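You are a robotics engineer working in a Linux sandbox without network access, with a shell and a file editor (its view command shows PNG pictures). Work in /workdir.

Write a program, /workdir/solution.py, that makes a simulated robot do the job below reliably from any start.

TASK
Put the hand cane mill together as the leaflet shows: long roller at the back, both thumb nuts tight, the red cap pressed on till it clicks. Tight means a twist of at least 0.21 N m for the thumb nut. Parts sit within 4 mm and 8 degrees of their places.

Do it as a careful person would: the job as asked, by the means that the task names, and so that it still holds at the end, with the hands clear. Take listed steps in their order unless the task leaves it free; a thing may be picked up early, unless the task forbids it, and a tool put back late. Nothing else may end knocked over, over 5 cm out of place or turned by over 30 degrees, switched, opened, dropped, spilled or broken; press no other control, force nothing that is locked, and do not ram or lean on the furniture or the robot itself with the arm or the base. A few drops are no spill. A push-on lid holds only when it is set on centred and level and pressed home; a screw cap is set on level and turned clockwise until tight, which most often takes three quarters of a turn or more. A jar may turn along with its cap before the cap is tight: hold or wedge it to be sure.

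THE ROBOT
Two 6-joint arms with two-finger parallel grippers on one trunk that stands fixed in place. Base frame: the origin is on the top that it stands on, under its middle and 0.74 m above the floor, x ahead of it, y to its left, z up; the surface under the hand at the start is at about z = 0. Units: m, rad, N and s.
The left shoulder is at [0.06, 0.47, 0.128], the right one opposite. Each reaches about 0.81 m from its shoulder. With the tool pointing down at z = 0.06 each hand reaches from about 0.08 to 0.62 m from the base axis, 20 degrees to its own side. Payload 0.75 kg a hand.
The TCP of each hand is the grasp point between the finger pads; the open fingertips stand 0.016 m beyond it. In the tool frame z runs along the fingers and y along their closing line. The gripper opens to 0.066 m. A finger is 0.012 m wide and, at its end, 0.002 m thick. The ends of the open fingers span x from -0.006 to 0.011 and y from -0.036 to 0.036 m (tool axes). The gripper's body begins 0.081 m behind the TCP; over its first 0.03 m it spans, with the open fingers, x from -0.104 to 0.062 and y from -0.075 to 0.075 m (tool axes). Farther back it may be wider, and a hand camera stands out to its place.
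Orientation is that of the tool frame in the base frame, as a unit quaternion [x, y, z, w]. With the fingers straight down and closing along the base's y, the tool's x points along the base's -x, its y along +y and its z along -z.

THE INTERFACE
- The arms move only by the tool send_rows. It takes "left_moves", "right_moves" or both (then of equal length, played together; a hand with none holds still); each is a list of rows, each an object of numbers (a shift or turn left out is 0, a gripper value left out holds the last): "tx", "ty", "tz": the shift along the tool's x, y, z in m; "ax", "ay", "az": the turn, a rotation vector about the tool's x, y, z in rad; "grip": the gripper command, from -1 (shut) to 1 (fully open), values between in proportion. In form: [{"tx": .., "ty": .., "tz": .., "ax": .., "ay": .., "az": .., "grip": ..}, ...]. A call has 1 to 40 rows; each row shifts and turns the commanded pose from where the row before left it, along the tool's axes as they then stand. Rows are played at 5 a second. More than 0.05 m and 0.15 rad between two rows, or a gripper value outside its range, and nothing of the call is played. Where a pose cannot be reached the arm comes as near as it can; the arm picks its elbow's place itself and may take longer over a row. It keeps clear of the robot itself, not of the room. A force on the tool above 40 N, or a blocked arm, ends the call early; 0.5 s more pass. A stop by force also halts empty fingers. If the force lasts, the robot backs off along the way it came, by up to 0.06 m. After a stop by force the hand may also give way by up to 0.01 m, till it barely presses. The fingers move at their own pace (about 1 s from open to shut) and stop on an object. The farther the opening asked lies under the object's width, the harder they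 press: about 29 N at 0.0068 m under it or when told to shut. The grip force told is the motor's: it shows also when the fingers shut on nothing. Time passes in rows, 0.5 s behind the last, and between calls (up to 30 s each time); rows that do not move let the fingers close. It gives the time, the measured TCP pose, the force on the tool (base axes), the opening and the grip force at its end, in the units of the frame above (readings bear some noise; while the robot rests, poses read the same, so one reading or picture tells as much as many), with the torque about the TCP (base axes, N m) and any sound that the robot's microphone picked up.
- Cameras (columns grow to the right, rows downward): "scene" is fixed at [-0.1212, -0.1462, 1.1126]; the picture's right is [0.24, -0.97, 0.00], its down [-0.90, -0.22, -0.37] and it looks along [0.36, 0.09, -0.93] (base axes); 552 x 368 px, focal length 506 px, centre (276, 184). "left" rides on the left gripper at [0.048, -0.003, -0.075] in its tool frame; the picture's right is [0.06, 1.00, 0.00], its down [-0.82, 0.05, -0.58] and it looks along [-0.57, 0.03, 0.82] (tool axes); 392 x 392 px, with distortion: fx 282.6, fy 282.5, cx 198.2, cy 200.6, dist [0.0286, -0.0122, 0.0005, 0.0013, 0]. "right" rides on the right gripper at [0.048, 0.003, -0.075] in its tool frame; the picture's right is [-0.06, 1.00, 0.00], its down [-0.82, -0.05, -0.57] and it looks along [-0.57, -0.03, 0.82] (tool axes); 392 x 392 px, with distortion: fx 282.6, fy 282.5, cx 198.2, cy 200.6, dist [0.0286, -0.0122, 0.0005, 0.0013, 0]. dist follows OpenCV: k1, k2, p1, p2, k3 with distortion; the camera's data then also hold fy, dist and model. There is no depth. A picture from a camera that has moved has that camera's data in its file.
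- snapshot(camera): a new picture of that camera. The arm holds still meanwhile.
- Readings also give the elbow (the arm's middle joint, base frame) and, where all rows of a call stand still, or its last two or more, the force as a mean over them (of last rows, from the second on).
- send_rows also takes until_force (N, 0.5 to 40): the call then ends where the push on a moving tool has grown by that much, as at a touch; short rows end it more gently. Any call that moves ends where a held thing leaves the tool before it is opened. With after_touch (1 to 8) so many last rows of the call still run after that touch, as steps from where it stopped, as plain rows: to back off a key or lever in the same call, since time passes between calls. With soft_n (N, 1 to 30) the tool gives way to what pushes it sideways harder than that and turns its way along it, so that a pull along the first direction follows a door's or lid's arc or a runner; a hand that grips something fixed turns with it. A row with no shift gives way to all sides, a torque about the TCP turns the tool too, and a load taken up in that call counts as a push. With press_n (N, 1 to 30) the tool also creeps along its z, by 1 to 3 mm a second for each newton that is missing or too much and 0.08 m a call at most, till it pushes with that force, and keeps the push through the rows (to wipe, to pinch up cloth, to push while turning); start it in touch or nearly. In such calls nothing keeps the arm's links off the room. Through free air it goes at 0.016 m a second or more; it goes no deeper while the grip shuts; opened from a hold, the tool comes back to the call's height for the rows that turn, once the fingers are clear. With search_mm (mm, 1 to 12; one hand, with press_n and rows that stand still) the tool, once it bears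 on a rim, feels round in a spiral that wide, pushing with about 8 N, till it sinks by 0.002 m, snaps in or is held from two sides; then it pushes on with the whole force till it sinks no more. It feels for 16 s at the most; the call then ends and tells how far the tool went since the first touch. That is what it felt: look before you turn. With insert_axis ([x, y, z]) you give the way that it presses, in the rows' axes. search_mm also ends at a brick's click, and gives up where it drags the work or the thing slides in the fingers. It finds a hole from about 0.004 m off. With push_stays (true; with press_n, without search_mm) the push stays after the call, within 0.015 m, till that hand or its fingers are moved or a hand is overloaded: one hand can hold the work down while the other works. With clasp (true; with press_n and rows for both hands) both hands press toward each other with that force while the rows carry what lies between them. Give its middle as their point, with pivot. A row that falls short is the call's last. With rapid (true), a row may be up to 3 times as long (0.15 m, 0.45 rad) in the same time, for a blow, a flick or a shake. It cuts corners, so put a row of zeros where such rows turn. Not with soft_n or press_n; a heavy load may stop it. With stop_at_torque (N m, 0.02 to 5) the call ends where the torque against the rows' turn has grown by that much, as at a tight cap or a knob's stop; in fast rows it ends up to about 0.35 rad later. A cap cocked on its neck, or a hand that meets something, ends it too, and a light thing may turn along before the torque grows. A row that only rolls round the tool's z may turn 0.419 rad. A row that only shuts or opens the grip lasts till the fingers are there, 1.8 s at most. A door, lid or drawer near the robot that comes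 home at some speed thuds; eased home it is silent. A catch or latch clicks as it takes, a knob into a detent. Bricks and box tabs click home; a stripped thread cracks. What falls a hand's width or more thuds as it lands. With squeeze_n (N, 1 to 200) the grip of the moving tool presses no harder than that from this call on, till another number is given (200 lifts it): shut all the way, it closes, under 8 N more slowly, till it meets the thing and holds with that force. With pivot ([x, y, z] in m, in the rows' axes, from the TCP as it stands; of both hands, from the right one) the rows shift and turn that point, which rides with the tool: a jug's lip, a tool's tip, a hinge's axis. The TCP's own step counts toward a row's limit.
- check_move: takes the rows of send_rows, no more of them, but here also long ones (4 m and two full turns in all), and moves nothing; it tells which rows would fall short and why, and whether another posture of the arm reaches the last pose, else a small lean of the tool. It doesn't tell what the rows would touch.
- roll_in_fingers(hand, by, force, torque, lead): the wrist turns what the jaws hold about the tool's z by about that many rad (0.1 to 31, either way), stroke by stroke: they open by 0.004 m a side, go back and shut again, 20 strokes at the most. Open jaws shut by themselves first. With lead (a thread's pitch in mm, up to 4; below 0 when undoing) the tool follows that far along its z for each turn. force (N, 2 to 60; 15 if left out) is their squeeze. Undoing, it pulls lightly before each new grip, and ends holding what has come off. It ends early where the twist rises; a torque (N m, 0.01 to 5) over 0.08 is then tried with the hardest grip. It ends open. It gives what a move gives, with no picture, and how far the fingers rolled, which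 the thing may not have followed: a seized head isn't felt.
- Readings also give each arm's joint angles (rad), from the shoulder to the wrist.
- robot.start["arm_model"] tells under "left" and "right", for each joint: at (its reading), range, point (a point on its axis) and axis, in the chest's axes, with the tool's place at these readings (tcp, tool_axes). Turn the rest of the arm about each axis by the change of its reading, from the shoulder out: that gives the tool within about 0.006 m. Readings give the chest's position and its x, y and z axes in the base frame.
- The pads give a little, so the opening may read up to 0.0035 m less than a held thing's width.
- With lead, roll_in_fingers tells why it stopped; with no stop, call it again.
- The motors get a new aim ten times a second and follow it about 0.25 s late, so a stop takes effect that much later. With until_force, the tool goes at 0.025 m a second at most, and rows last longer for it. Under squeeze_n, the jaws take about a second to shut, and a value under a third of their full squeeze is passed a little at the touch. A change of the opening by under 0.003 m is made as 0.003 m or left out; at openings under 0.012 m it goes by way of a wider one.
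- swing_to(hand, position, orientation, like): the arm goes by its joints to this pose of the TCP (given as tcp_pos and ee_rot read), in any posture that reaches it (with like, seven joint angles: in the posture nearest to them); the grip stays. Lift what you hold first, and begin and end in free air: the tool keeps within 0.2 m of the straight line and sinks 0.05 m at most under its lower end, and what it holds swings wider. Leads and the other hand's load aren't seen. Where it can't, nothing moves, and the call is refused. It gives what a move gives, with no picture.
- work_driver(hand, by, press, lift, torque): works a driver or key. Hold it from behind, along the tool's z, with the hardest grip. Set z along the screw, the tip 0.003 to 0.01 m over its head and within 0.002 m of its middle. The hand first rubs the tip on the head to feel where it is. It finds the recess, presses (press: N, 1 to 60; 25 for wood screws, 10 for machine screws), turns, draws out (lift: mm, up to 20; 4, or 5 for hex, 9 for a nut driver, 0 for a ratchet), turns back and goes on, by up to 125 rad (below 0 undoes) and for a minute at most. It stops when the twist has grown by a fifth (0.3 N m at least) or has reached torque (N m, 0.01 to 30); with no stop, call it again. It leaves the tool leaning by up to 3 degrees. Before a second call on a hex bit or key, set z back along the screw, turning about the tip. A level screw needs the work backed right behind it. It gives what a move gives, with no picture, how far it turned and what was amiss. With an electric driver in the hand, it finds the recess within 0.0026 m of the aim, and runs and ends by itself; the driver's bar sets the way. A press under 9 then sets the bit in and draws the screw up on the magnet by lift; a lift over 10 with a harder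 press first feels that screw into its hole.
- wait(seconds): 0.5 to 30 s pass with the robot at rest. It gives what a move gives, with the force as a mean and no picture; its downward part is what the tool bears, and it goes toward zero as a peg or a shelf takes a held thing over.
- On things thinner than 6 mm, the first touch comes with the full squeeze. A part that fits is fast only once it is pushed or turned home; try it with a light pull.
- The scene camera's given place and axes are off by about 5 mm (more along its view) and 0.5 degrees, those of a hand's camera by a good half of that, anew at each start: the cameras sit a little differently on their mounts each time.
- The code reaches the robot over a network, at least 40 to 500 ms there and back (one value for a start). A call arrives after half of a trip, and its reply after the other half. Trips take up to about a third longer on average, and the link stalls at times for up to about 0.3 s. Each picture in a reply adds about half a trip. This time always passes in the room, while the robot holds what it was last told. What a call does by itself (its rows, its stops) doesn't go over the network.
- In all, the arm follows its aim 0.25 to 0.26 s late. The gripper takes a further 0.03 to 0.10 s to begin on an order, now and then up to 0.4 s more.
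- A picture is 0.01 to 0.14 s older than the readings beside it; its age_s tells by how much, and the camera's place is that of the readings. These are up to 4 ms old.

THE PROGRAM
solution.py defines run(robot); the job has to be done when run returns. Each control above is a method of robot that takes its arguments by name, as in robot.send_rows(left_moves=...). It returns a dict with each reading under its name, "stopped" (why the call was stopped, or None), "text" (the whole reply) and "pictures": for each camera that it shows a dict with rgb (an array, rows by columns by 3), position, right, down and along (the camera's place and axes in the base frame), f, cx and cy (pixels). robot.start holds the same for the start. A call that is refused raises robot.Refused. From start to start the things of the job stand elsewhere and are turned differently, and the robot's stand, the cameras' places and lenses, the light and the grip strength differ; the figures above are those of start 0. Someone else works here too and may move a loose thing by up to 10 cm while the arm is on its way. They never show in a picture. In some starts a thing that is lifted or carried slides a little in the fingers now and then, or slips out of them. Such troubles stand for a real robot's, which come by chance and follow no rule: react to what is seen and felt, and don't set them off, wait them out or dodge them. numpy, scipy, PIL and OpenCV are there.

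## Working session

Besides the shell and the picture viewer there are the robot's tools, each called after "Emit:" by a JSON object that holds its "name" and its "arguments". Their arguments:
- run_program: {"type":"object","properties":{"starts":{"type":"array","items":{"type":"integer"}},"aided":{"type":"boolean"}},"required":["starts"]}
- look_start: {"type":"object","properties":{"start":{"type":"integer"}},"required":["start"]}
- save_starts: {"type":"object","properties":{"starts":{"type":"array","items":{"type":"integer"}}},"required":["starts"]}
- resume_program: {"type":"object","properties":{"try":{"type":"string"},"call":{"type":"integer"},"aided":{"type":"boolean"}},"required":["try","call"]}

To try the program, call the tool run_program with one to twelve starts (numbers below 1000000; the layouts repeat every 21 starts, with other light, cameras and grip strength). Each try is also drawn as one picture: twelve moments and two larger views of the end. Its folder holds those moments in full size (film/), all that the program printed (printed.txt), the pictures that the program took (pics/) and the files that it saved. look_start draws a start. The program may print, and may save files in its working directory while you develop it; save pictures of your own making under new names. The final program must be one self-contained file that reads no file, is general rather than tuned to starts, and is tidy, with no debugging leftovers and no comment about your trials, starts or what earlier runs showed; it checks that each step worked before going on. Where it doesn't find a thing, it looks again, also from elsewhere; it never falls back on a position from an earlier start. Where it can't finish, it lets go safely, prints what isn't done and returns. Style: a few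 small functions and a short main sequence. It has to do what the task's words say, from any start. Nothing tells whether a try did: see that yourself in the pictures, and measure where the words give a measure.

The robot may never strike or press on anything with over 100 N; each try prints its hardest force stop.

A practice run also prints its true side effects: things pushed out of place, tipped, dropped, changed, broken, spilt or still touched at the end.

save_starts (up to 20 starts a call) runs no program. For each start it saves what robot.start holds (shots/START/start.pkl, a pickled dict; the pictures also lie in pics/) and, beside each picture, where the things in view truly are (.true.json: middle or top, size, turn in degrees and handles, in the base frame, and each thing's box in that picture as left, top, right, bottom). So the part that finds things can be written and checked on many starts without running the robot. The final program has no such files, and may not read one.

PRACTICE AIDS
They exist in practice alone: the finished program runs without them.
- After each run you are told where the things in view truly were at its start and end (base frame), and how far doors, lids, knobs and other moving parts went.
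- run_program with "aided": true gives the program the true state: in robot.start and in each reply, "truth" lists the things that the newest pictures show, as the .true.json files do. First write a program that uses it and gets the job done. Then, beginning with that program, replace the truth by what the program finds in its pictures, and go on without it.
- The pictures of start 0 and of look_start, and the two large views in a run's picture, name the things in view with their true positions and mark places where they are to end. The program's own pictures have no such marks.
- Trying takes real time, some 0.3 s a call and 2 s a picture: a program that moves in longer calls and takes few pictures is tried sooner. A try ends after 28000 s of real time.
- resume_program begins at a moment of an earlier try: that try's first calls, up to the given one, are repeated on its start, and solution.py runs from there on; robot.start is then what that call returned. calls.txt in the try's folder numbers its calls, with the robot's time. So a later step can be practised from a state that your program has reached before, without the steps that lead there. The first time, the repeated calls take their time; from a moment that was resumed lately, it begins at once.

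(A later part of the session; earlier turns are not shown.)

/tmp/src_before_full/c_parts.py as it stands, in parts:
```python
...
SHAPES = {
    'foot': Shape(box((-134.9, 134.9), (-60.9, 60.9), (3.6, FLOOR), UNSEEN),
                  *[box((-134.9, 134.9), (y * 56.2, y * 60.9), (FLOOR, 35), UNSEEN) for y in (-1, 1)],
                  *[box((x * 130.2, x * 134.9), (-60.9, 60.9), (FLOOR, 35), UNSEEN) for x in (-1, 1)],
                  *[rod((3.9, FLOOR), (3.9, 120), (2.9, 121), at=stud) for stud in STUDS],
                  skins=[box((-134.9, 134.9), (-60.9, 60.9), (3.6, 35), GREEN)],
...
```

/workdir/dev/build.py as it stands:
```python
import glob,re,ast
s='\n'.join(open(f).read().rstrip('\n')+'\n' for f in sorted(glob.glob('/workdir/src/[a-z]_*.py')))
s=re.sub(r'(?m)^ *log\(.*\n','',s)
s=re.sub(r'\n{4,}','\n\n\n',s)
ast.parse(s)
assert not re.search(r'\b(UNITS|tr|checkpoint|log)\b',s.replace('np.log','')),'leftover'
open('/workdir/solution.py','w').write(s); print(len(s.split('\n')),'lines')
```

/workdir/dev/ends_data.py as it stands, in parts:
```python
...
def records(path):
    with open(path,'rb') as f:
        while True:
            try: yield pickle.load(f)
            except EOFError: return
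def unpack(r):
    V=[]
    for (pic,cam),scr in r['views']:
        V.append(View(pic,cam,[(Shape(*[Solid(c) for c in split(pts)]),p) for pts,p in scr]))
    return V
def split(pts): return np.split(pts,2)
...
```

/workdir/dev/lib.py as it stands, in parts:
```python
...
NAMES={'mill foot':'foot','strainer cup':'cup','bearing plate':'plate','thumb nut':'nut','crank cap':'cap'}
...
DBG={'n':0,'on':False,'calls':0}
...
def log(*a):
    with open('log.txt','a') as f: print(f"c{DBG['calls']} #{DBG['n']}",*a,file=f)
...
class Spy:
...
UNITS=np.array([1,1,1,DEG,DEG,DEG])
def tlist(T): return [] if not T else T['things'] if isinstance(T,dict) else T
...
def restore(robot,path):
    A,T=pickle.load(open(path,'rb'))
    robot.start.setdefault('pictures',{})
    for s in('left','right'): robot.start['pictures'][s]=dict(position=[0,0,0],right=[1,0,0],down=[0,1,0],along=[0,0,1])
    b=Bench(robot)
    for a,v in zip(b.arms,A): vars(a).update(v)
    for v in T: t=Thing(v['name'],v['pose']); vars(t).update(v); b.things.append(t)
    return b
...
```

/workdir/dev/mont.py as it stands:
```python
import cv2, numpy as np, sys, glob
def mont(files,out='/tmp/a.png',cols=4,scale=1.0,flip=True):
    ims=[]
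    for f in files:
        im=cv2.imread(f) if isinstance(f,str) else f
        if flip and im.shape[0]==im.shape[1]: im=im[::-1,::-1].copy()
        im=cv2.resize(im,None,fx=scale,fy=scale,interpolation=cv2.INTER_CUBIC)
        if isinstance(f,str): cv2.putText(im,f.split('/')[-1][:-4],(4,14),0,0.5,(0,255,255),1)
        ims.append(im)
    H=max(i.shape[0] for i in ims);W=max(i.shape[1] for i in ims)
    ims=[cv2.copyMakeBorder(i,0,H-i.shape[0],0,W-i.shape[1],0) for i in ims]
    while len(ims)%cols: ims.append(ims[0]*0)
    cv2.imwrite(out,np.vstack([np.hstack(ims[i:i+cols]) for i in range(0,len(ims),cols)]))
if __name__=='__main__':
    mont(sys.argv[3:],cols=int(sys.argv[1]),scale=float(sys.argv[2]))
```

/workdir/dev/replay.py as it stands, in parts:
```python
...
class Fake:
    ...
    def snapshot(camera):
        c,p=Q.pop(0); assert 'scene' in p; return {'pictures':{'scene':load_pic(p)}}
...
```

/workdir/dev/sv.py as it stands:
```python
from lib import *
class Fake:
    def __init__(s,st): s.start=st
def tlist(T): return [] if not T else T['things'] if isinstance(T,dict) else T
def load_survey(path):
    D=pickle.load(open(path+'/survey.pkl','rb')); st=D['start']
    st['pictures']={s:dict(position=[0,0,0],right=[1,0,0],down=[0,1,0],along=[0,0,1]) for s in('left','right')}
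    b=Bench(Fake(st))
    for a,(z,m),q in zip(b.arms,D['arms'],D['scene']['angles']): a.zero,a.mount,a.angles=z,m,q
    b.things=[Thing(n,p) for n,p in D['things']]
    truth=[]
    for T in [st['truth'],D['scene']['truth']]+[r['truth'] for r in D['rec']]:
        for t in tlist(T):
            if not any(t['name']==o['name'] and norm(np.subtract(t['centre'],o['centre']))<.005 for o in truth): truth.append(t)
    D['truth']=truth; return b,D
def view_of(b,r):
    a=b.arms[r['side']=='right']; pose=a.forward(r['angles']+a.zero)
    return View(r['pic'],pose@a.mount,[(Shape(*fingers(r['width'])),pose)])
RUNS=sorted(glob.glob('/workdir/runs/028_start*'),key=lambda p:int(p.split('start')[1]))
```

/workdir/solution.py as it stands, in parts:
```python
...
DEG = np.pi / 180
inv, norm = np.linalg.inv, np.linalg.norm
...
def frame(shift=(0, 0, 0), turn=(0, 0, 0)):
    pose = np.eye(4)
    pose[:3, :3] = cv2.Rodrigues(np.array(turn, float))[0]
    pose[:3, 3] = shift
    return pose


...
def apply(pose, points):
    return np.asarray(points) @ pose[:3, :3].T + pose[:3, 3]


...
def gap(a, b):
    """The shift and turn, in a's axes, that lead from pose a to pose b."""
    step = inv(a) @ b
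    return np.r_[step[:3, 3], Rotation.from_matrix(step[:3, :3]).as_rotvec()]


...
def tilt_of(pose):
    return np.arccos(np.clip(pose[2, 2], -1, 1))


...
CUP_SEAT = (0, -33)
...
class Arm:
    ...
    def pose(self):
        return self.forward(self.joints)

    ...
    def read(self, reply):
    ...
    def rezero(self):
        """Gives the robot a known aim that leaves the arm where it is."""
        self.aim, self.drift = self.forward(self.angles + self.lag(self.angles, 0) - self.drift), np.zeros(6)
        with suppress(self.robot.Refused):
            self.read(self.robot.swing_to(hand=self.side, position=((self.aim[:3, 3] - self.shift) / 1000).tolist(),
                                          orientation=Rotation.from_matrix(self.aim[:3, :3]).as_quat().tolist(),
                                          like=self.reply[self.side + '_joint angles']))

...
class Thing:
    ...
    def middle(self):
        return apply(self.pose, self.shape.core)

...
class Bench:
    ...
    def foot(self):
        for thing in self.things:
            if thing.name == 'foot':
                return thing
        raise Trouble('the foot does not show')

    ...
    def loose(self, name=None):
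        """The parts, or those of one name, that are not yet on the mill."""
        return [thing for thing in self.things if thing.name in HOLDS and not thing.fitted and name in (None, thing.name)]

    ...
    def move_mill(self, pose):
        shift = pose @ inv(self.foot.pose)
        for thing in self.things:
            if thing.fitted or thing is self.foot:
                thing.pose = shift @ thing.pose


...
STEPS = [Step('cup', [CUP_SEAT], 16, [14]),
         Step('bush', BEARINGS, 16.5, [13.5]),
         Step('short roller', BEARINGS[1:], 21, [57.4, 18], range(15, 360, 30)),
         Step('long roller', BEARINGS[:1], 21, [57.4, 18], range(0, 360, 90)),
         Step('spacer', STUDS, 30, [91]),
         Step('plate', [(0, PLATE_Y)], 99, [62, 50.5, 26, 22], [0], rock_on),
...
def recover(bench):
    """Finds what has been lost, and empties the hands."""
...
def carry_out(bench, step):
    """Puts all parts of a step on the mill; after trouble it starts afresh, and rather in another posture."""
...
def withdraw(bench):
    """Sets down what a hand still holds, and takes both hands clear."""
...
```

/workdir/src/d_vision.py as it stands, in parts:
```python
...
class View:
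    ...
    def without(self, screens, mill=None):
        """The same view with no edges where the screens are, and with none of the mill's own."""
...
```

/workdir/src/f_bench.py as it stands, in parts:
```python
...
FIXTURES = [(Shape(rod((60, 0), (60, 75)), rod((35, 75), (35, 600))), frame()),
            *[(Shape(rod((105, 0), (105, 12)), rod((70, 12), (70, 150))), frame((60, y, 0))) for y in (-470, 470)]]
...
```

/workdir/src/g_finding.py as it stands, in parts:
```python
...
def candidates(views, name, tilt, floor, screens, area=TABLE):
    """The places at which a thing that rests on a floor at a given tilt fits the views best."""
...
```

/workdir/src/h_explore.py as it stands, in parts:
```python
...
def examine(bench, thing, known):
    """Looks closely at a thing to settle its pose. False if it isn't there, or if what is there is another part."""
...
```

```bash
cd /workdir; cat src/d_vision.py; cat dev/resume.txt | head -30
```

```text
# ---------------------------------------------------------------- fitting shapes to pictures

FAINT = 0.06
TINTS = {GREEN: 0.25, BRASS: 0.45, RED: 0.9}
Fit = namedtuple('Fit', 'pose quality count')


def camera_pose(picture):
    axes = np.array([picture['right'], picture['down'], picture['along']]).T
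    return frame(np.array(picture['position']) * 1000, Rotation.from_matrix(axes).as_rotvec())


class View:
    """A picture, the pose of its camera, and the robot's parts, as (shape, pose), that may hide things in it."""

    def __init__(self, picture, camera, screens=()):
        self.image = picture['rgb'].astype(np.uint8)
        self.size = np.array(self.image.shape[1::-1])
        self.focal = np.array([picture['f'], picture.get('fy', picture['f'])])
        self.centre = np.array([picture['cx'], picture['cy']]) - 0.5
        self.dist = np.array(picture.get('dist', np.zeros(5)), float)
        self.camera, self.screens = camera, [(shape, inv(camera) @ pose) for shape, pose in screens]
        self.arm = self.angles = self.blur = self.field = None
        self.kept = 1

    def pixels(self, points):
        local = apply(inv(self.camera), points)
        x, y = np.moveaxis(local[..., :2] / np.maximum(local[..., 2:], 1), -1, 0)
        r2, (k1, k2, p1, p2, _) = np.minimum(x * x + y * y, 1.5), self.dist
        gain = 1 + k1 * r2 + k2 * r2 * r2
        return np.stack([x * gain + 2 * p1 * x * y + p2 * (r2 + 2 * x * x),
                         y * gain + 2 * p2 * x * y + p1 * (r2 + 2 * y * y)], -1) * self.focal + self.centre

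    def rays(self, pixels):
        flat = cv2.undistortPoints(((np.reshape(pixels, (-1, 1, 2)) - self.centre) / self.focal), np.eye(3), self.dist)
        return unit(np.c_[flat[:, 0], np.ones(len(flat))] @ self.camera[:3, :3].T)

    def frames(self, points):
        pixels = self.pixels(points)
        return ((pixels > 2) & (pixels < self.size - 3)).all(1) & (apply(inv(self.camera), points)[:, 2] > 20)

    def sees(self, points, screens=()):
        eye, seen = self.camera[:3, 3], self.frames(points)
        for shape, pose in [*[(shape, self.camera @ pose) for shape, pose in self.screens], *screens]:
            back = inv(pose)
            seen[seen] = ~shape.hides(apply(back, eye), apply(back, points[seen] + 2 * unit(eye - points[seen])), 0.7)
        return seen

    def outline(self, shape, pose, spacing):
        """The shape's edge points, so many pixels apart: places, inward directions, inward pixel normals, cues."""
        eye = self.camera[:3, 3]
        points, along, cues = shape.outline(apply(inv(pose), eye), spacing * norm(apply(pose, shape.middle) - eye) / self.focal[0])
        points, along = apply(pose, points), along @ pose[:3, :3].T
        normals = unit(self.pixels(points + 0.1 * along) - self.pixels(points))[:, ::-1] * [1, -1]
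        return points, unit(np.cross(along, points - eye)), normals, cues

    def edges(self, shape, pose, screens=(), spacing=3):
        """The part of the outline that shows: places, inward directions, pixels, inward pixel normals, cues."""
        points, inward, normals, cues = self.outline(shape, pose, spacing)
        seen = self.sees(points, screens)
        return points[seen], inward[seen], self.pixels(points[seen]), normals[seen], cues[seen]

    def sample(self, pixels):
        pixels = pixels.astype(np.float32)
        return cv2.remap(self.image, pixels[..., 0], pixels[..., 1], cv2.INTER_LINEAR, borderMode=cv2.BORDER_REPLICATE) / np.float32(255)

    def softened(self, blur):
        return cv2.GaussianBlur(self.image / np.float32(255), (0, 0), blur)

    def contrast(self, pixels, normals, cues, span):
        """The colour step of the right kind at each offset along the normals."""
        line = pixels[:, None] + np.arange(-span - 2, span + 3)[:, None] * normals[:, None]
        side = (normals[:, ::-1] * [1, -1])[:, None]
        colours = sum(self.sample(line + k * side) for k in (-1, 0, 1)) / 3
        steps = (colours[:, 2:] - colours[:, :-2]) / (colours.mean((1, 2)) + 0.1)[:, None, None]
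        return np.where(cues[:, None] > 0, (steps * COLOUR_STEPS[cues][:, None]).sum(2).clip(0), norm(steps, axis=2))

    def clear_of(self, screens):
        """1 at the pixels that are well clear of the robot's parts and the screens, else 0."""
        pixels = np.mgrid[:self.size[1]:3, :self.size[0]:3][::-1].transpose(1, 2, 0) + 1.0
        far = self.camera[:3, 3] + 2000 * self.rays(pixels.clip(3, self.size - 4))
        return cv2.erode(cv2.resize(np.uint8(self.sees(far, screens)).reshape(pixels.shape[:2]), self.size), np.ones((7, 7)))

    @cached_property
    def free(self):
        return self.clear_of(())

    def without(self, screens, mill=None):
        """The same view with no edges where the screens are, and with none of the mill's own."""
        twin = copy.copy(self)
        twin.kept, twin.blur = self.clear_of(screens), None
        if mill:
            outline, (x, y) = np.zeros_like(twin.kept), self.edges(*mill, spacing=2)[2].round().astype(int).T
            outline[y, x] = 1
            twin.kept &= ~cv2.dilate(outline, np.ones((7, 7))) & ~cv2.erode(self.tinted(GREEN), np.ones((5, 5)))
        return twin

    def directions(self, blur):
        """For each pixel and cue, the direction of the edge there as x and y; without a cue, its angle is doubled."""
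        if blur != self.blur:
            soft = np.log(self.softened(0.8) + 0.06)
            steps = cv2.Sobel(soft, -1, 1, 0, scale=0.25) + 1j * cv2.Sobel(soft, -1, 0, 1, scale=0.25)
            signed = steps @ unit(COLOUR_STEPS[1:]).T
            energy = length(abs(steps))[..., None] ** 2
            layers = np.dstack([(steps ** 2).sum(2, keepdims=True) / (energy + FAINT ** 2),
                                signed * abs(signed) / (0.93 * abs(signed) ** 2 + 0.07 * energy + FAINT ** 2)])
            layers = cv2.GaussianBlur((layers * (self.free * self.kept)[..., None]).astype(np.complex64).view(np.float32), (0, 0), blur)
            layers[[0, -1]] = layers[:, [0, -1]] = 0
            self.blur, self.field = blur, (127 * layers).astype(np.int8).reshape(*layers.shape[:2], -1, 2)
        return self.field

    def support(self, pixels, normals, cues, blur):
        """Up to 1 where the picture has edges of the given kinds and directions; about 0 on chance ones."""
        x, y = np.moveaxis(np.clip(pixels + 0.5, 0, self.size - 1).astype(int), -1, 0)
        wanted = (normals @ [1, 1j]) ** np.where(cues > 0, 1, 2) / 127
        found = self.directions(blur)[y, x, cues]
        return found[..., 0] * wanted.real + found[..., 1] * wanted.imag

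    def tinted(self, tint):
        return np.uint8(np.log(self.softened(1.3) + 0.03) @ COLOUR_STEPS[tint] > TINTS[tint]) * self.free

    @cached_property
    def tints(self):
        """For each of the tints, the pixels that have it, with small holes filled."""
        return {tint: cv2.morphologyEx(self.tinted(tint), cv2.MORPH_CLOSE, np.ones((19, 19))) for tint in TINTS}

    def nearest_edges(self, pixels, normals, cues, span):
        """Offsets of the likeliest edges along the normals, and weights from 0 to 1."""
        contrast = self.contrast(pixels, normals, cues, span)
        a, b, c = contrast[:, :-2], contrast[:, 1:-1], contrast[:, 2:]
        offsets = np.arange(-span, span + 1) + np.clip(0.5 * (a - c) / np.minimum(a - 2 * b + c, -1e-6), -0.5, 0.5)
        strength = b * ((b >= a) & (b > c))
        best = np.arange(len(b)), (np.sqrt(strength) * np.exp(-0.8 * (offsets / span) ** 2)).argmax(1)
        return offsets[best], np.clip((strength[best] - 0.04) / 0.1, 0, 1)


def search(view, shape, pose, moves, count, screens=()):
    """The poses, among moves @ pose, at which the shape's outline meets the most edges."""
    points, _, _, normals, cues = view.edges(shape, pose, screens, 5)
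    if len(points) < 8:
        return [pose]
    moved = points @ moves[:, :3, :3].transpose(0, 2, 1) + moves[:, None, :3, 3]
    scores = view.support(view.pixels(moved), normals, cues, 1).mean(1)
    return moves[np.argsort(-scores)[:count]] @ pose


def slide(view, shape, pose, span, screens=()):
    """Shifts the pose across the picture to where its outline meets the most edges."""
    points, _, pixels, normals, cues = view.edges(shape, pose, screens, 4)
    if len(points) < 10:
        return pose
    reach = int(1.42 * span) + 1
    support = cv2.GaussianBlur(np.tanh(5 * view.contrast(pixels, normals, cues, reach)), (7, 1), 1)
    shifts = np.mgrid[-span:span + 1, -span:span + 1].reshape(2, -1).T
    columns = np.round(normals @ shifts.T).astype(int) + reach + 1
    score = np.take_along_axis(support, columns, 1).mean(0) - 0.03 * (norm(shifts, axis=1) / span) ** 2
    was, now = view.rays([pixels.mean(0), pixels.mean(0) + shifts[score.argmax()]])
    return frame((now - was) * norm(points.mean(0) - view.camera[:3, 3])) @ pose


def fit(views, shape, guess, sigma, about=None, start=None, spans=(5, 3, 2, 2), screens=()):
    """Fits a shape's edges to the views. The guess holds within sigma (three shifts and turns of frame about)."""
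    about = frame(guess[:3, 3]) if about is None else about
    grip, pose = inv(guess) @ about, guess if start is None else start
    prior = np.diag(1 / np.array(sigma, float) ** 2)
    for span in spans:
        here, rows = pose @ grip, []
        for view in views:
            points, inward, pixels, normals, cues = view.edges(shape, pose, screens)
            if len(points):
                offsets, weights = view.nearest_edges(pixels, normals, cues, span)
                gain = ((view.pixels(points + 0.1 * inward) - pixels) * normals).sum(1) / 0.1
                pull = gain[:, None] * inward @ here[:3, :3]
                rows.append(np.c_[pull, np.cross(apply(inv(here), points), pull), offsets, weights, 0.6 + 0.2 * abs(gain)])
        if sum(map(len, rows)) < 10:
            return Fit(pose, 0, 0)
        rows, step = np.vstack(rows), np.zeros(6)
        slopes, (offsets, weights, slack) = rows[:, :6], rows[:, 6:].T
        for scale in np.array([0.6, 0.35, 0.25, 0.25]) * span:
            trust = 0.25 * weights / (scale + (offsets - slopes @ step) ** 2 / scale) ** 2
            step = np.linalg.solve(slopes.T @ (trust[:, None] * slopes) + prior,
                                   slopes.T @ (trust * offsets) - prior @ gap(about, here))
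        pose = here @ nudge(step) @ inv(grip)
    return Fit(pose, np.mean(weights * (abs(offsets - slopes @ step) < slack)), len(rows))


def refit(view, shape, guess, span, sigma, screens):
    """Fits a shape to one view, in which it may be up to span pixels from the guess."""
    return fit([view], shape, guess, sigma, start=slide(view, shape, guess, span, screens), screens=screens)
032_start22/state/533.pkl 032_start29/state/689.pkl 032_start31/state/700.pkl
```

```bash
cd /workdir; cat > dev/exp_res.py <<'EOF'
import lib
from lib import *
def true_near(t):
    L=[x for x in tlist(DBG.get('truth')) if NAMES.get(x['name'],x['name'])==t.name]
    if not L: return None
    x=min(L,key=lambda x:norm(np.array(x['centre'])*1000-t.middle)); return x['tilt'],np.round(np.array(x['centre'])*1000-t.middle).tolist()
_again=lib.look_again
def look_again(b,t):
    c=DBG['calls']; t0=time.process_time(); _again(b,t); print(f"c{DBG['calls']}   found",t.name,t.middle.round(),'tilt',round(tilt_of(t.pose)/DEG),'true',true_near(t),'calls',DBG['calls']-c,'cpu',round(time.process_time()-t0))
lib.look_again=look_again
def body(robot):
    b=restore(robot,'/workdir/runs/052_start92/state/104.pkl')
    for a in b.arms: a.read(robot.start); a.drift=np.zeros(6); a.rezero()
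    cup=b.loose('cup')[0]; seat=apply(b.foot.pose,(*CUP_SEAT,60))
    arm=min(b.arms,key=lambda a:norm(a.pose[:3,3]-seat)); print(arm.side,arm.pose[:3,3],seat,arm.width)
    arm.held=cup; arm.grasp=arm.first_grasp=inv(arm.pose)@b.foot.pose@frame((*CUP_SEAT,42))
    lib.carry_out(b,STEPS[0]); print(f"c{DBG['calls']} done cup")
    P=b.foot.pose
    b.move_mill(frame((30,-20,0))@P); b.foot.lost=True
    bush=b.loose('bush')[0]; Q=bush.middle; bush.pose=frame((-50,50,0))@bush.pose; bush.lost=True
    lib.recover(b); print('foot',gap(P,b.foot.pose)/UNITS,'bush',bush.middle-Q)
    withdraw(b)
def run(robot):
    try: body(Spy(robot))
    except Exception:
        import traceback; log('CRASH',traceback.format_exc()); print(traceback.format_exc())
EOF
printf "import sys; sys.path.insert(0,'/workdir/dev')\nfrom exp_res import run\n" > solution.py
```

```text
(no output)
```

Emit:
{"name": "resume_program", "arguments": {"try": "052_start92", "call": 121, "aided": true}}

```text
start 92: the program ran to its end; ended at 380 s after 17 calls; force stops 0; side effects: none; picture: runs/053_start92/film.png
truly, at the start (base frame, m): mill foot middle [0.223, -0.118, 0.061], turned -83.0 degrees; bush middle [0.493, 0.149, 0.011], turned 32.0 degrees; long roller middle [0.387, 0.179, 0.077], turned -90.0 degrees; drive gear middle [0.209, -0.337, 0.012], turned 172.0 degrees; bush middle [0.424, -0.083, 0.011], turned 100.0 degrees; short roller middle [0.329, 0.356, 0.052], turned -88.0 degrees; gear middle [0.358, -0.265, 0.008], turned -177.0 degrees; bush middle [0.257, 0.176, 0.011], turned 35.0 degrees; short roller middle [0.277, 0.092, 0.022], turned 90.0 degrees; spacer middle [0.378, -0.027, 0.034], turned 60.0 degrees; spacer middle [0.351, -0.1,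 0.034], turned 105.0 degrees; strainer cup middle [0.262, 0.321, 0.015], turned -31.0 degrees; bearing plate middle [0.417, -0.441, 0.018], turned -92.0 degrees; crank middle [0.196, -0.495, 0.032], turned 79.0 degrees; thumb nut middle [0.28, -0.361, 0.008], turned 0.0 degrees; thumb nut middle [0.341, -0.328, 0.008], turned 180.0 degrees
truly, at the end (base frame, m): mill foot middle [0.223, -0.118, 0.061], turned -83.0 degrees; bush middle [0.493, 0.149, 0.011], turned 32.0 degrees; long roller middle [0.387, 0.179, 0.077], turned -90.0 degrees; drive gear middle [0.209, -0.337, 0.012], turned 172.0 degrees; bush middle [0.424, -0.083, 0.011], turned 100.0 degrees; short roller middle [0.329, 0.356, 0.052], turned -88.0 degrees; gear middle [0.358, -0.265, 0.008], turned -177.0 degrees; bush middle [0.257, 0.176, 0.011], turned 35.0 degrees; short roller middle [0.277, 0.092, 0.022], turned 90.0 degrees; gear middle [0.315, -0.521, 0.008], turned 10.0 degrees; spacer middle [0.378, -0.027, 0.034], turned 60.0 degrees; spacer middle [0.351, -0.1, 0.034], turned 105.0 degrees; strainer cup middle [0.196, -0.118, 0.037], turned -126.0 degrees; bearing plate middle [0.417, -0.441, 0.018], turned -92.0 degrees; crank middle [0.196, -0.495, 0.032], turned 79.0 degrees; thumb nut middle [0.28, -0.361, 0.008], turned 0.0 degrees
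left [ 196.15 -119.52   76.12] [ 195.98 -120.09   56.4 ] 0.0
Traceback (most recent call last):
  File "/workdir/dev/exp_res.py", line 24, in run
    try: body(Spy(robot))
         ~~~~^^^^^^^^^^^^
  File "/workdir/dev/exp_res.py", line 17, in body
    lib.carry_out(b,STEPS[0]); print(f"c{DBG['calls']} done cup")
    ~~~~~~~~~~~~~^^^^^^^^^^^^
  File "/workdir/src/k_job.py", line 225, in carry_out
    recover(bench)
    ~~~~~~~^^^^^^^
  File "/workdir/src/k_job.py", line 213, in recover
    look_again(bench, thing)
    ~~~~~~~~~~^^^^^^^^^^^^^^
  File "/workdir/dev/exp_res.py", line 9, in look_again
    c=DBG['calls']; t0=time.process_time(); _again(b,t); print(f"c{DBG['calls']}   found",t.name,t.middle.round(),'tilt',round(tilt_of(t.pose)/DEG),'true',true_near(t),'calls',DBG['calls']-c,'cpu',round(time.process_time()-t0))
                                            ~~~~~~^^^^^
  File "/workdir/dev/lib.py", line 95, in g
    try: return f(*a,**k)
                ~^^^^^^^^
  File "/workdir/src/h_explore.py", line 227, in look_again
    if thing is bench.foot or examine(bench, thing, known):
                              ~~~~~~~^^^^^^^^^^^^^^^^^^^^^
  File "/workdir/src/h_explore.py", line 171, in examine
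    views = close_views(bench, thing, screens)
  File "/workdir/src/h_explore.py", line 155, in close_views
    options = [(arm, goal, arm.preview(goal).sees(points, screens).mean())
                           ~~~~~~~~~~~^^^^^^
  File "/workdir/src/e_arm.py", line 218, in preview
    return self.view(self.robot.start['pictures'][self.side], pose)
           ~~~~~~~~~^^^^^^^^^^^^^^^^^^^^^^^^^^^^^^^^^^^^^^^^^^^^^^^
  File "/workdir/src/e_arm.py", line 214, in view
    return View(picture, pose @ self.mount, [(Shape(*fingers(self.width)), pose)])
  File "/workdir/src/d_vision.py", line 19, in __init__
    self.image = picture['rgb'].astype(np.uint8)
                 ~~~~~~~^^^^^^^
KeyError: 'rgb'
```

```bash
cd /workdir; python3 - <<'EOF'
s=open('dev/exp_res.py').read()
s=s.replace("    for a in b.arms: a.read(robot.start);","    for a in b.arms: robot.start['pictures'][a.side]=robot.snapshot(camera=a.side)['pictures'][a.side]\n    for a in b.arms: a.read(robot.start);")
open('dev/exp_res.py','w').write(s)
EOF
```

```text
(no output)
```

Emit:
{"name": "resume_program", "arguments": {"try": "052_start92", "call": 121, "aided": true}}

```text
start 92: the program ran to its end; ended at 567 s after 93 calls; force stops 0; side effects: none; picture: runs/054_start92/film.png
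truly, at the start (base frame, m): mill foot middle [0.223, -0.118, 0.061], turned -83.0 degrees; bush middle [0.493, 0.149, 0.011], turned 32.0 degrees; long roller middle [0.387, 0.179, 0.077], turned -90.0 degrees; drive gear middle [0.209, -0.337, 0.012], turned 172.0 degrees; bush middle [0.424, -0.083, 0.011], turned 100.0 degrees; short roller middle [0.329, 0.356, 0.052], turned -88.0 degrees; gear middle [0.358, -0.265, 0.008], turned -177.0 degrees; bush middle [0.257, 0.176, 0.011], turned 35.0 degrees; short roller middle [0.277, 0.092, 0.022], turned 90.0 degrees; spacer middle [0.378, -0.027, 0.034], turned 60.0 degrees; spacer middle [0.351, -0.1, 0.034], turned 105.0 degrees; strainer cup middle [0.262, 0.321, 0.015], turned -31.0 degrees; bearing plate middle [0.417, -0.441, 0.018], turned -92.0 degrees; crank middle [0.196, -0.495, 0.032], turned 79.0 degrees; thumb nut middle [0.28, -0.361, 0.008], turned 0.0 degrees; thumb nut middle [0.341, -0.328, 0.008], turned 180.0 degrees
truly, at the end (base frame, m): mill foot middle [0.223, -0.118, 0.061], turned -83.0 degrees; bush middle [0.493, 0.149, 0.011], turned 32.0 degrees; long roller middle [0.387, 0.179, 0.077], turned -90.0 degrees; drive gear middle [0.209, -0.337, 0.012], turned 172.0 degrees; bush middle [0.424, -0.083, 0.011], turned 100.0 degrees; short roller middle [0.329, 0.356, 0.052], turned -88.0 degrees; gear middle [0.358, -0.265, 0.008], turned -177.0 degrees; bush middle [0.257, 0.176, 0.011], turned 35.0 degrees; short roller middle [0.277, 0.092, 0.022], turned 90.0 degrees; gear middle [0.315, -0.521, 0.008], turned 10.0 degrees; spacer middle [0.378, -0.027, 0.034], turned 60.0 degrees; spacer middle [0.351, -0.1, 0.034], turned 105.0 degrees; strainer cup middle [0.199,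 -0.119, 0.031], turned 131.0 degrees; bearing plate middle [0.417, -0.441, 0.018], turned -92.0 degrees; crank middle [0.196, -0.495, 0.032], turned 79.0 degrees; thumb nut middle [0.28, -0.361, 0.008], turned 0.0 degrees
left [ 196.95 -118.71   76.11] [ 195.98 -120.09   56.4 ] 0.0
c27   found cup [ 193. -119.   36.] tilt 51 true (50, [3.0, 1.0, 1.0]) calls 22 cpu 11
c61 done cup
c73   found foot [ 229. -116.   13.] tilt 0 true (0, [-6.0, -2.0, 48.0]) calls 12 cpu 4
c92   found bush [255. 176.  14.] tilt 2 true (0, [2.0, -0.0, -3.0]) calls 19 cpu 14
foot [-0.01 -0.01 -0.67  0.79 -0.02 -0.05] bush [ 0.93 -1.12 -4.  ]
```

```bash
cd /workdir/dev; export OMP_NUM_THREADS=1 OPENBLAS_NUM_THREADS=1; cat ends_data.py; (timeout 400 python3 dry.py 0 2>&1 | tail -3)
```

```text
from lib import *
import lib,re
def records(path):
    with open(path,'rb') as f:
        while True:
            try: yield pickle.load(f)
            except EOFError: return
def unpack(r):
    V=[]
    for (pic,cam),scr in r['views']:
        V.append(View(pic,cam,[(Shape(*[Solid(c) for c in split(pts)]),p) for pts,p in scr]))
    return V
def split(pts): return np.split(pts,2)
if __name__=='__main__':
    out=[]
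    for p in sorted(glob.glob('/workdir/runs/04[0-9]*/examine.pkl')+glob.glob('/workdir/runs/03[6-9]*/examine.pkl')):
        L=[l for l in open(p.replace('examine.pkl','log.txt')) if ' EXAMINE ' in l]
        for r,l in zip(records(p),L):
            q=float(re.search(r'\] (0\.\d+|0) ',l).group(1))
            if r['name'] in UPTURNED_HOLDS and q>0.5:
                V=unpack(r); scr=[(SHAPES[n],P) for n,P in r['screens']]+FIXTURES
                f=lib._settle(V,SHAPES[r['name']],r['guess'],scr)
                T=[x for x in tlist(r['truth']) if NAMES.get(x['name'],x['name'])==r['name'] and norm(np.array(x['centre'])*1000-apply(f.pose,SHAPES[r['name']].core))<20]
                r.update(run=p.split('/')[-2],found=f.pose,q=f.quality,tilt=T[0]['tilt'] if T else None); r.pop('truth'); out.append(r)
                print(len(out)-1,r['run'],r['call'],r['name'],round(q,2),round(f.quality,2),round(tilt_of(f.pose)/DEG),r['tilt'],flush=True)
    pickle.dump(out,open('/tmp/ends.pkl','wb'))
start0 cu:r14/36 bu:r11/0 bu:r12/12 bu:l16/24 sh:l8/24 [SHIFT gear] ge:r6/0 sh:r9/24 lo:l11/36 sp:r6/0 sp:l6/12 pl:r8/0 nu:r7/0 R5.5 [SHIFT nut] nu:r10/12 nu:r10/0 R5.5 dr:r5/0 ge:r8/0 ge:r9/0 cr:r6/0 ca:l16/36 P0/0.5s 20
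```

```bash
cd /workdir/dev; export OMP_NUM_THREADS=1 OPENBLAS_NUM_THREADS=1; cat > t50.py <<'EOF'
from ends_data import *
for run in ('052_start86','052_start89','052_start92'):
    for k,r in enumerate(records(f'/workdir/runs/{run}/examine.pkl')):
        if r['name'] not in GEARS: continue
        sh=SHAPES[r['name']]; g=apply(r['guess'],sh.core)
        T=[x for x in tlist(r['truth']) if x['name']==r['name'] and norm(np.array(x['centre'])*1000-g)<90 and 50<x['tilt']<130]
        if not T: continue
        V=unpack(r); scr=[(SHAPES[n],P) for n,P in r['screens']]+FIXTURES; c=np.array(T[0]['centre'])*1000
        t0=time.process_time(); sp=c*[1,1,0]
        C=sorted(candidates([v.without(scr) for v in V],r['name'],90,0,scr,(sp-150,sp+150)),key=lambda c:-c.score)[:3]
        print(run,k,r['name'],'true tilt',T[0]['tilt'],c,[(round(x.score,1),(x.thing.middle-c).round()) for x in C],round(time.process_time()-t0),'s',flush=True)
EOF
timeout 500 python3 t50.py
```

```text
Traceback (most recent call last):
  File "/workdir/dev/t50.py", line 3, in <module>
    for k,r in enumerate(records(f'/workdir/runs/{run}/examine.pkl')):
               ~~~~~~~~~^^^^^^^^^^^^^^^^^^^^^^^^^^^^^^^^^^^^^^^^^^^^^
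  File "/workdir/dev/ends_data.py", line 4, in records
    with open(path,'rb') as f:
         ~~~~^^^^^^^^^^^
FileNotFoundError: [Errno 2] No such file or directory: '/workdir/runs/052_start89/examine.pkl'
```

```bash
cd /workdir/dev; export OMP_NUM_THREADS=1 OPENBLAS_NUM_THREADS=1; ls ../runs/0[45]*/examine.pkl; python3 - <<'EOF'
s=open('t50.py').read()
s=s.replace("for run in ('052_start86','052_start89','052_start92'):","for run in [p.split('/')[-2] for p in sorted(glob.glob('/workdir/runs/0[45]*/examine.pkl'))]:")
s=s.replace("        if not T: continue","        if not T and not (run=='049_start14' and k==5): continue\n        T=T or [dict(centre=g/1000,tilt=None)]")
open('t50.py','w').write(s)
EOF
timeout 500 python3 t50.py
```

```text
../runs/040_start33/examine.pkl
../runs/040_start34/examine.pkl
../runs/040_start35/examine.pkl
../runs/041_start36/examine.pkl
../runs/041_start37/examine.pkl
../runs/041_start38/examine.pkl
../runs/041_start39/examine.pkl
../runs/041_start43/examine.pkl
../runs/041_start47/examine.pkl
../runs/041_start49/examine.pkl
../runs/041_start50/examine.pkl
../runs/042_start51/examine.pkl
../runs/042_start52/examine.pkl
../runs/042_start54/examine.pkl
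../runs/042_start55/examine.pkl
../runs/042_start58/examine.pkl
../runs/042_start59/examine.pkl
../runs/042_start60/examine.pkl
../runs/042_start61/examine.pkl
../runs/042_start62/examine.pkl
../runs/044_start43/examine.pkl
../runs/044_start52/examine.pkl
../runs/044_start55/examine.pkl
../runs/045_start52/examine.pkl
../runs/045_start55/examine.pkl
../runs/046_start42/examine.pkl
../runs/046_start43/examine.pkl
../runs/046_start45/examine.pkl
../runs/046_start52/examine.pkl
../runs/046_start55/examine.pkl
../runs/046_start70/examine.pkl
../runs/048_start0/examine.pkl
../runs/048_start12/examine.pkl
../runs/048_start14/examine.pkl
../runs/048_start2/examine.pkl
../runs/048_start20/examine.pkl
../runs/048_start5/examine.pkl
../runs/048_start9/examine.pkl
../runs/049_start14/examine.pkl
../runs/049_start2/examine.pkl
../runs/049_start20/examine.pkl
../runs/049_start9/examine.pkl
../runs/052_start86/examine.pkl
../runs/052_start88/examine.pkl
../runs/054_start92/examine.pkl
049_start14 5 drive gear true tilt 90 [  78. -114.   26.] [(np.float64(6.4), array([-3.,  2., -1.])), (np.float64(6.0), array([-2.,  2., -1.])), (np.float64(4.1), array([-0.,  2., -0.]))] 3 s
049_start9 1 gear true tilt 123 [ 304. -283.   33.] [(np.float64(1.5), array([-45.,   7.,  -8.])), (np.float64(1.5), array([-10.,  -7.,  -8.])), (np.float64(1.5), array([-42.,   5.,  -8.]))] 7 s
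049_start9 2 gear true tilt 123 [ 304. -283.   33.] [(np.float64(1.8), array([-42.,   5.,  -8.])), (np.float64(1.7), array([-18., -10.,  -8.])), (np.float64(1.6), array([-45.,   6.,  -8.]))] 7 s
```

```bash
cd /workdir; python3 dev/build.py && python3 -m py_compile solution.py && cp solution.py /tmp/built_055.py && cp solution.py dev/built_055.py; python3 - <<'EOF'
import ast,re,builtins
s=open('/workdir/solution.py').read(); t=ast.parse(s)
names=[n.name for n in ast.walk(t) if isinstance(n,(ast.FunctionDef,ast.ClassDef))]+[x.id for n in t.body if isinstance(n,ast.Assign) for tg in n.targets for x in ast.walk(tg) if isinstance(x,ast.Name)]
names+=[a.asname or a.name for n in t.body if isinstance(n,(ast.Import,ast.ImportFrom)) for a in n.names]
print('unused',[n for n in set(names) if len(re.findall(r'\b'+n+r'\b',s))<2])
stored={x.id for x in ast.walk(t) if isinstance(x,ast.Name) and isinstance(x.ctx,ast.Store)}|{a.arg for a in ast.walk(t) if isinstance(a,ast.arg)}|set(names)|set(dir(builtins))
print('undefined',{x.id for x in ast.walk(t) if isinstance(x,ast.Name) and x.id not in stored})
print('max line',max(map(len,s.split('\n'))), 'open(' in s, 'truth' in s)
EOF
grep -n "print(" solution.py
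```

```text
2135 lines
unused []
undefined {'trouble'}
max line 138 False False
1973:        print('A nut is tight before it is down on the plate.')
2096:            print('Trouble with the %s: %s.' % (step.name, trouble))
2131:        print('The mill is put together.')
2133:        print('Stopped: %s. Not done: %s.' % (trouble, ', '.join(step.name for step in steps)))
```

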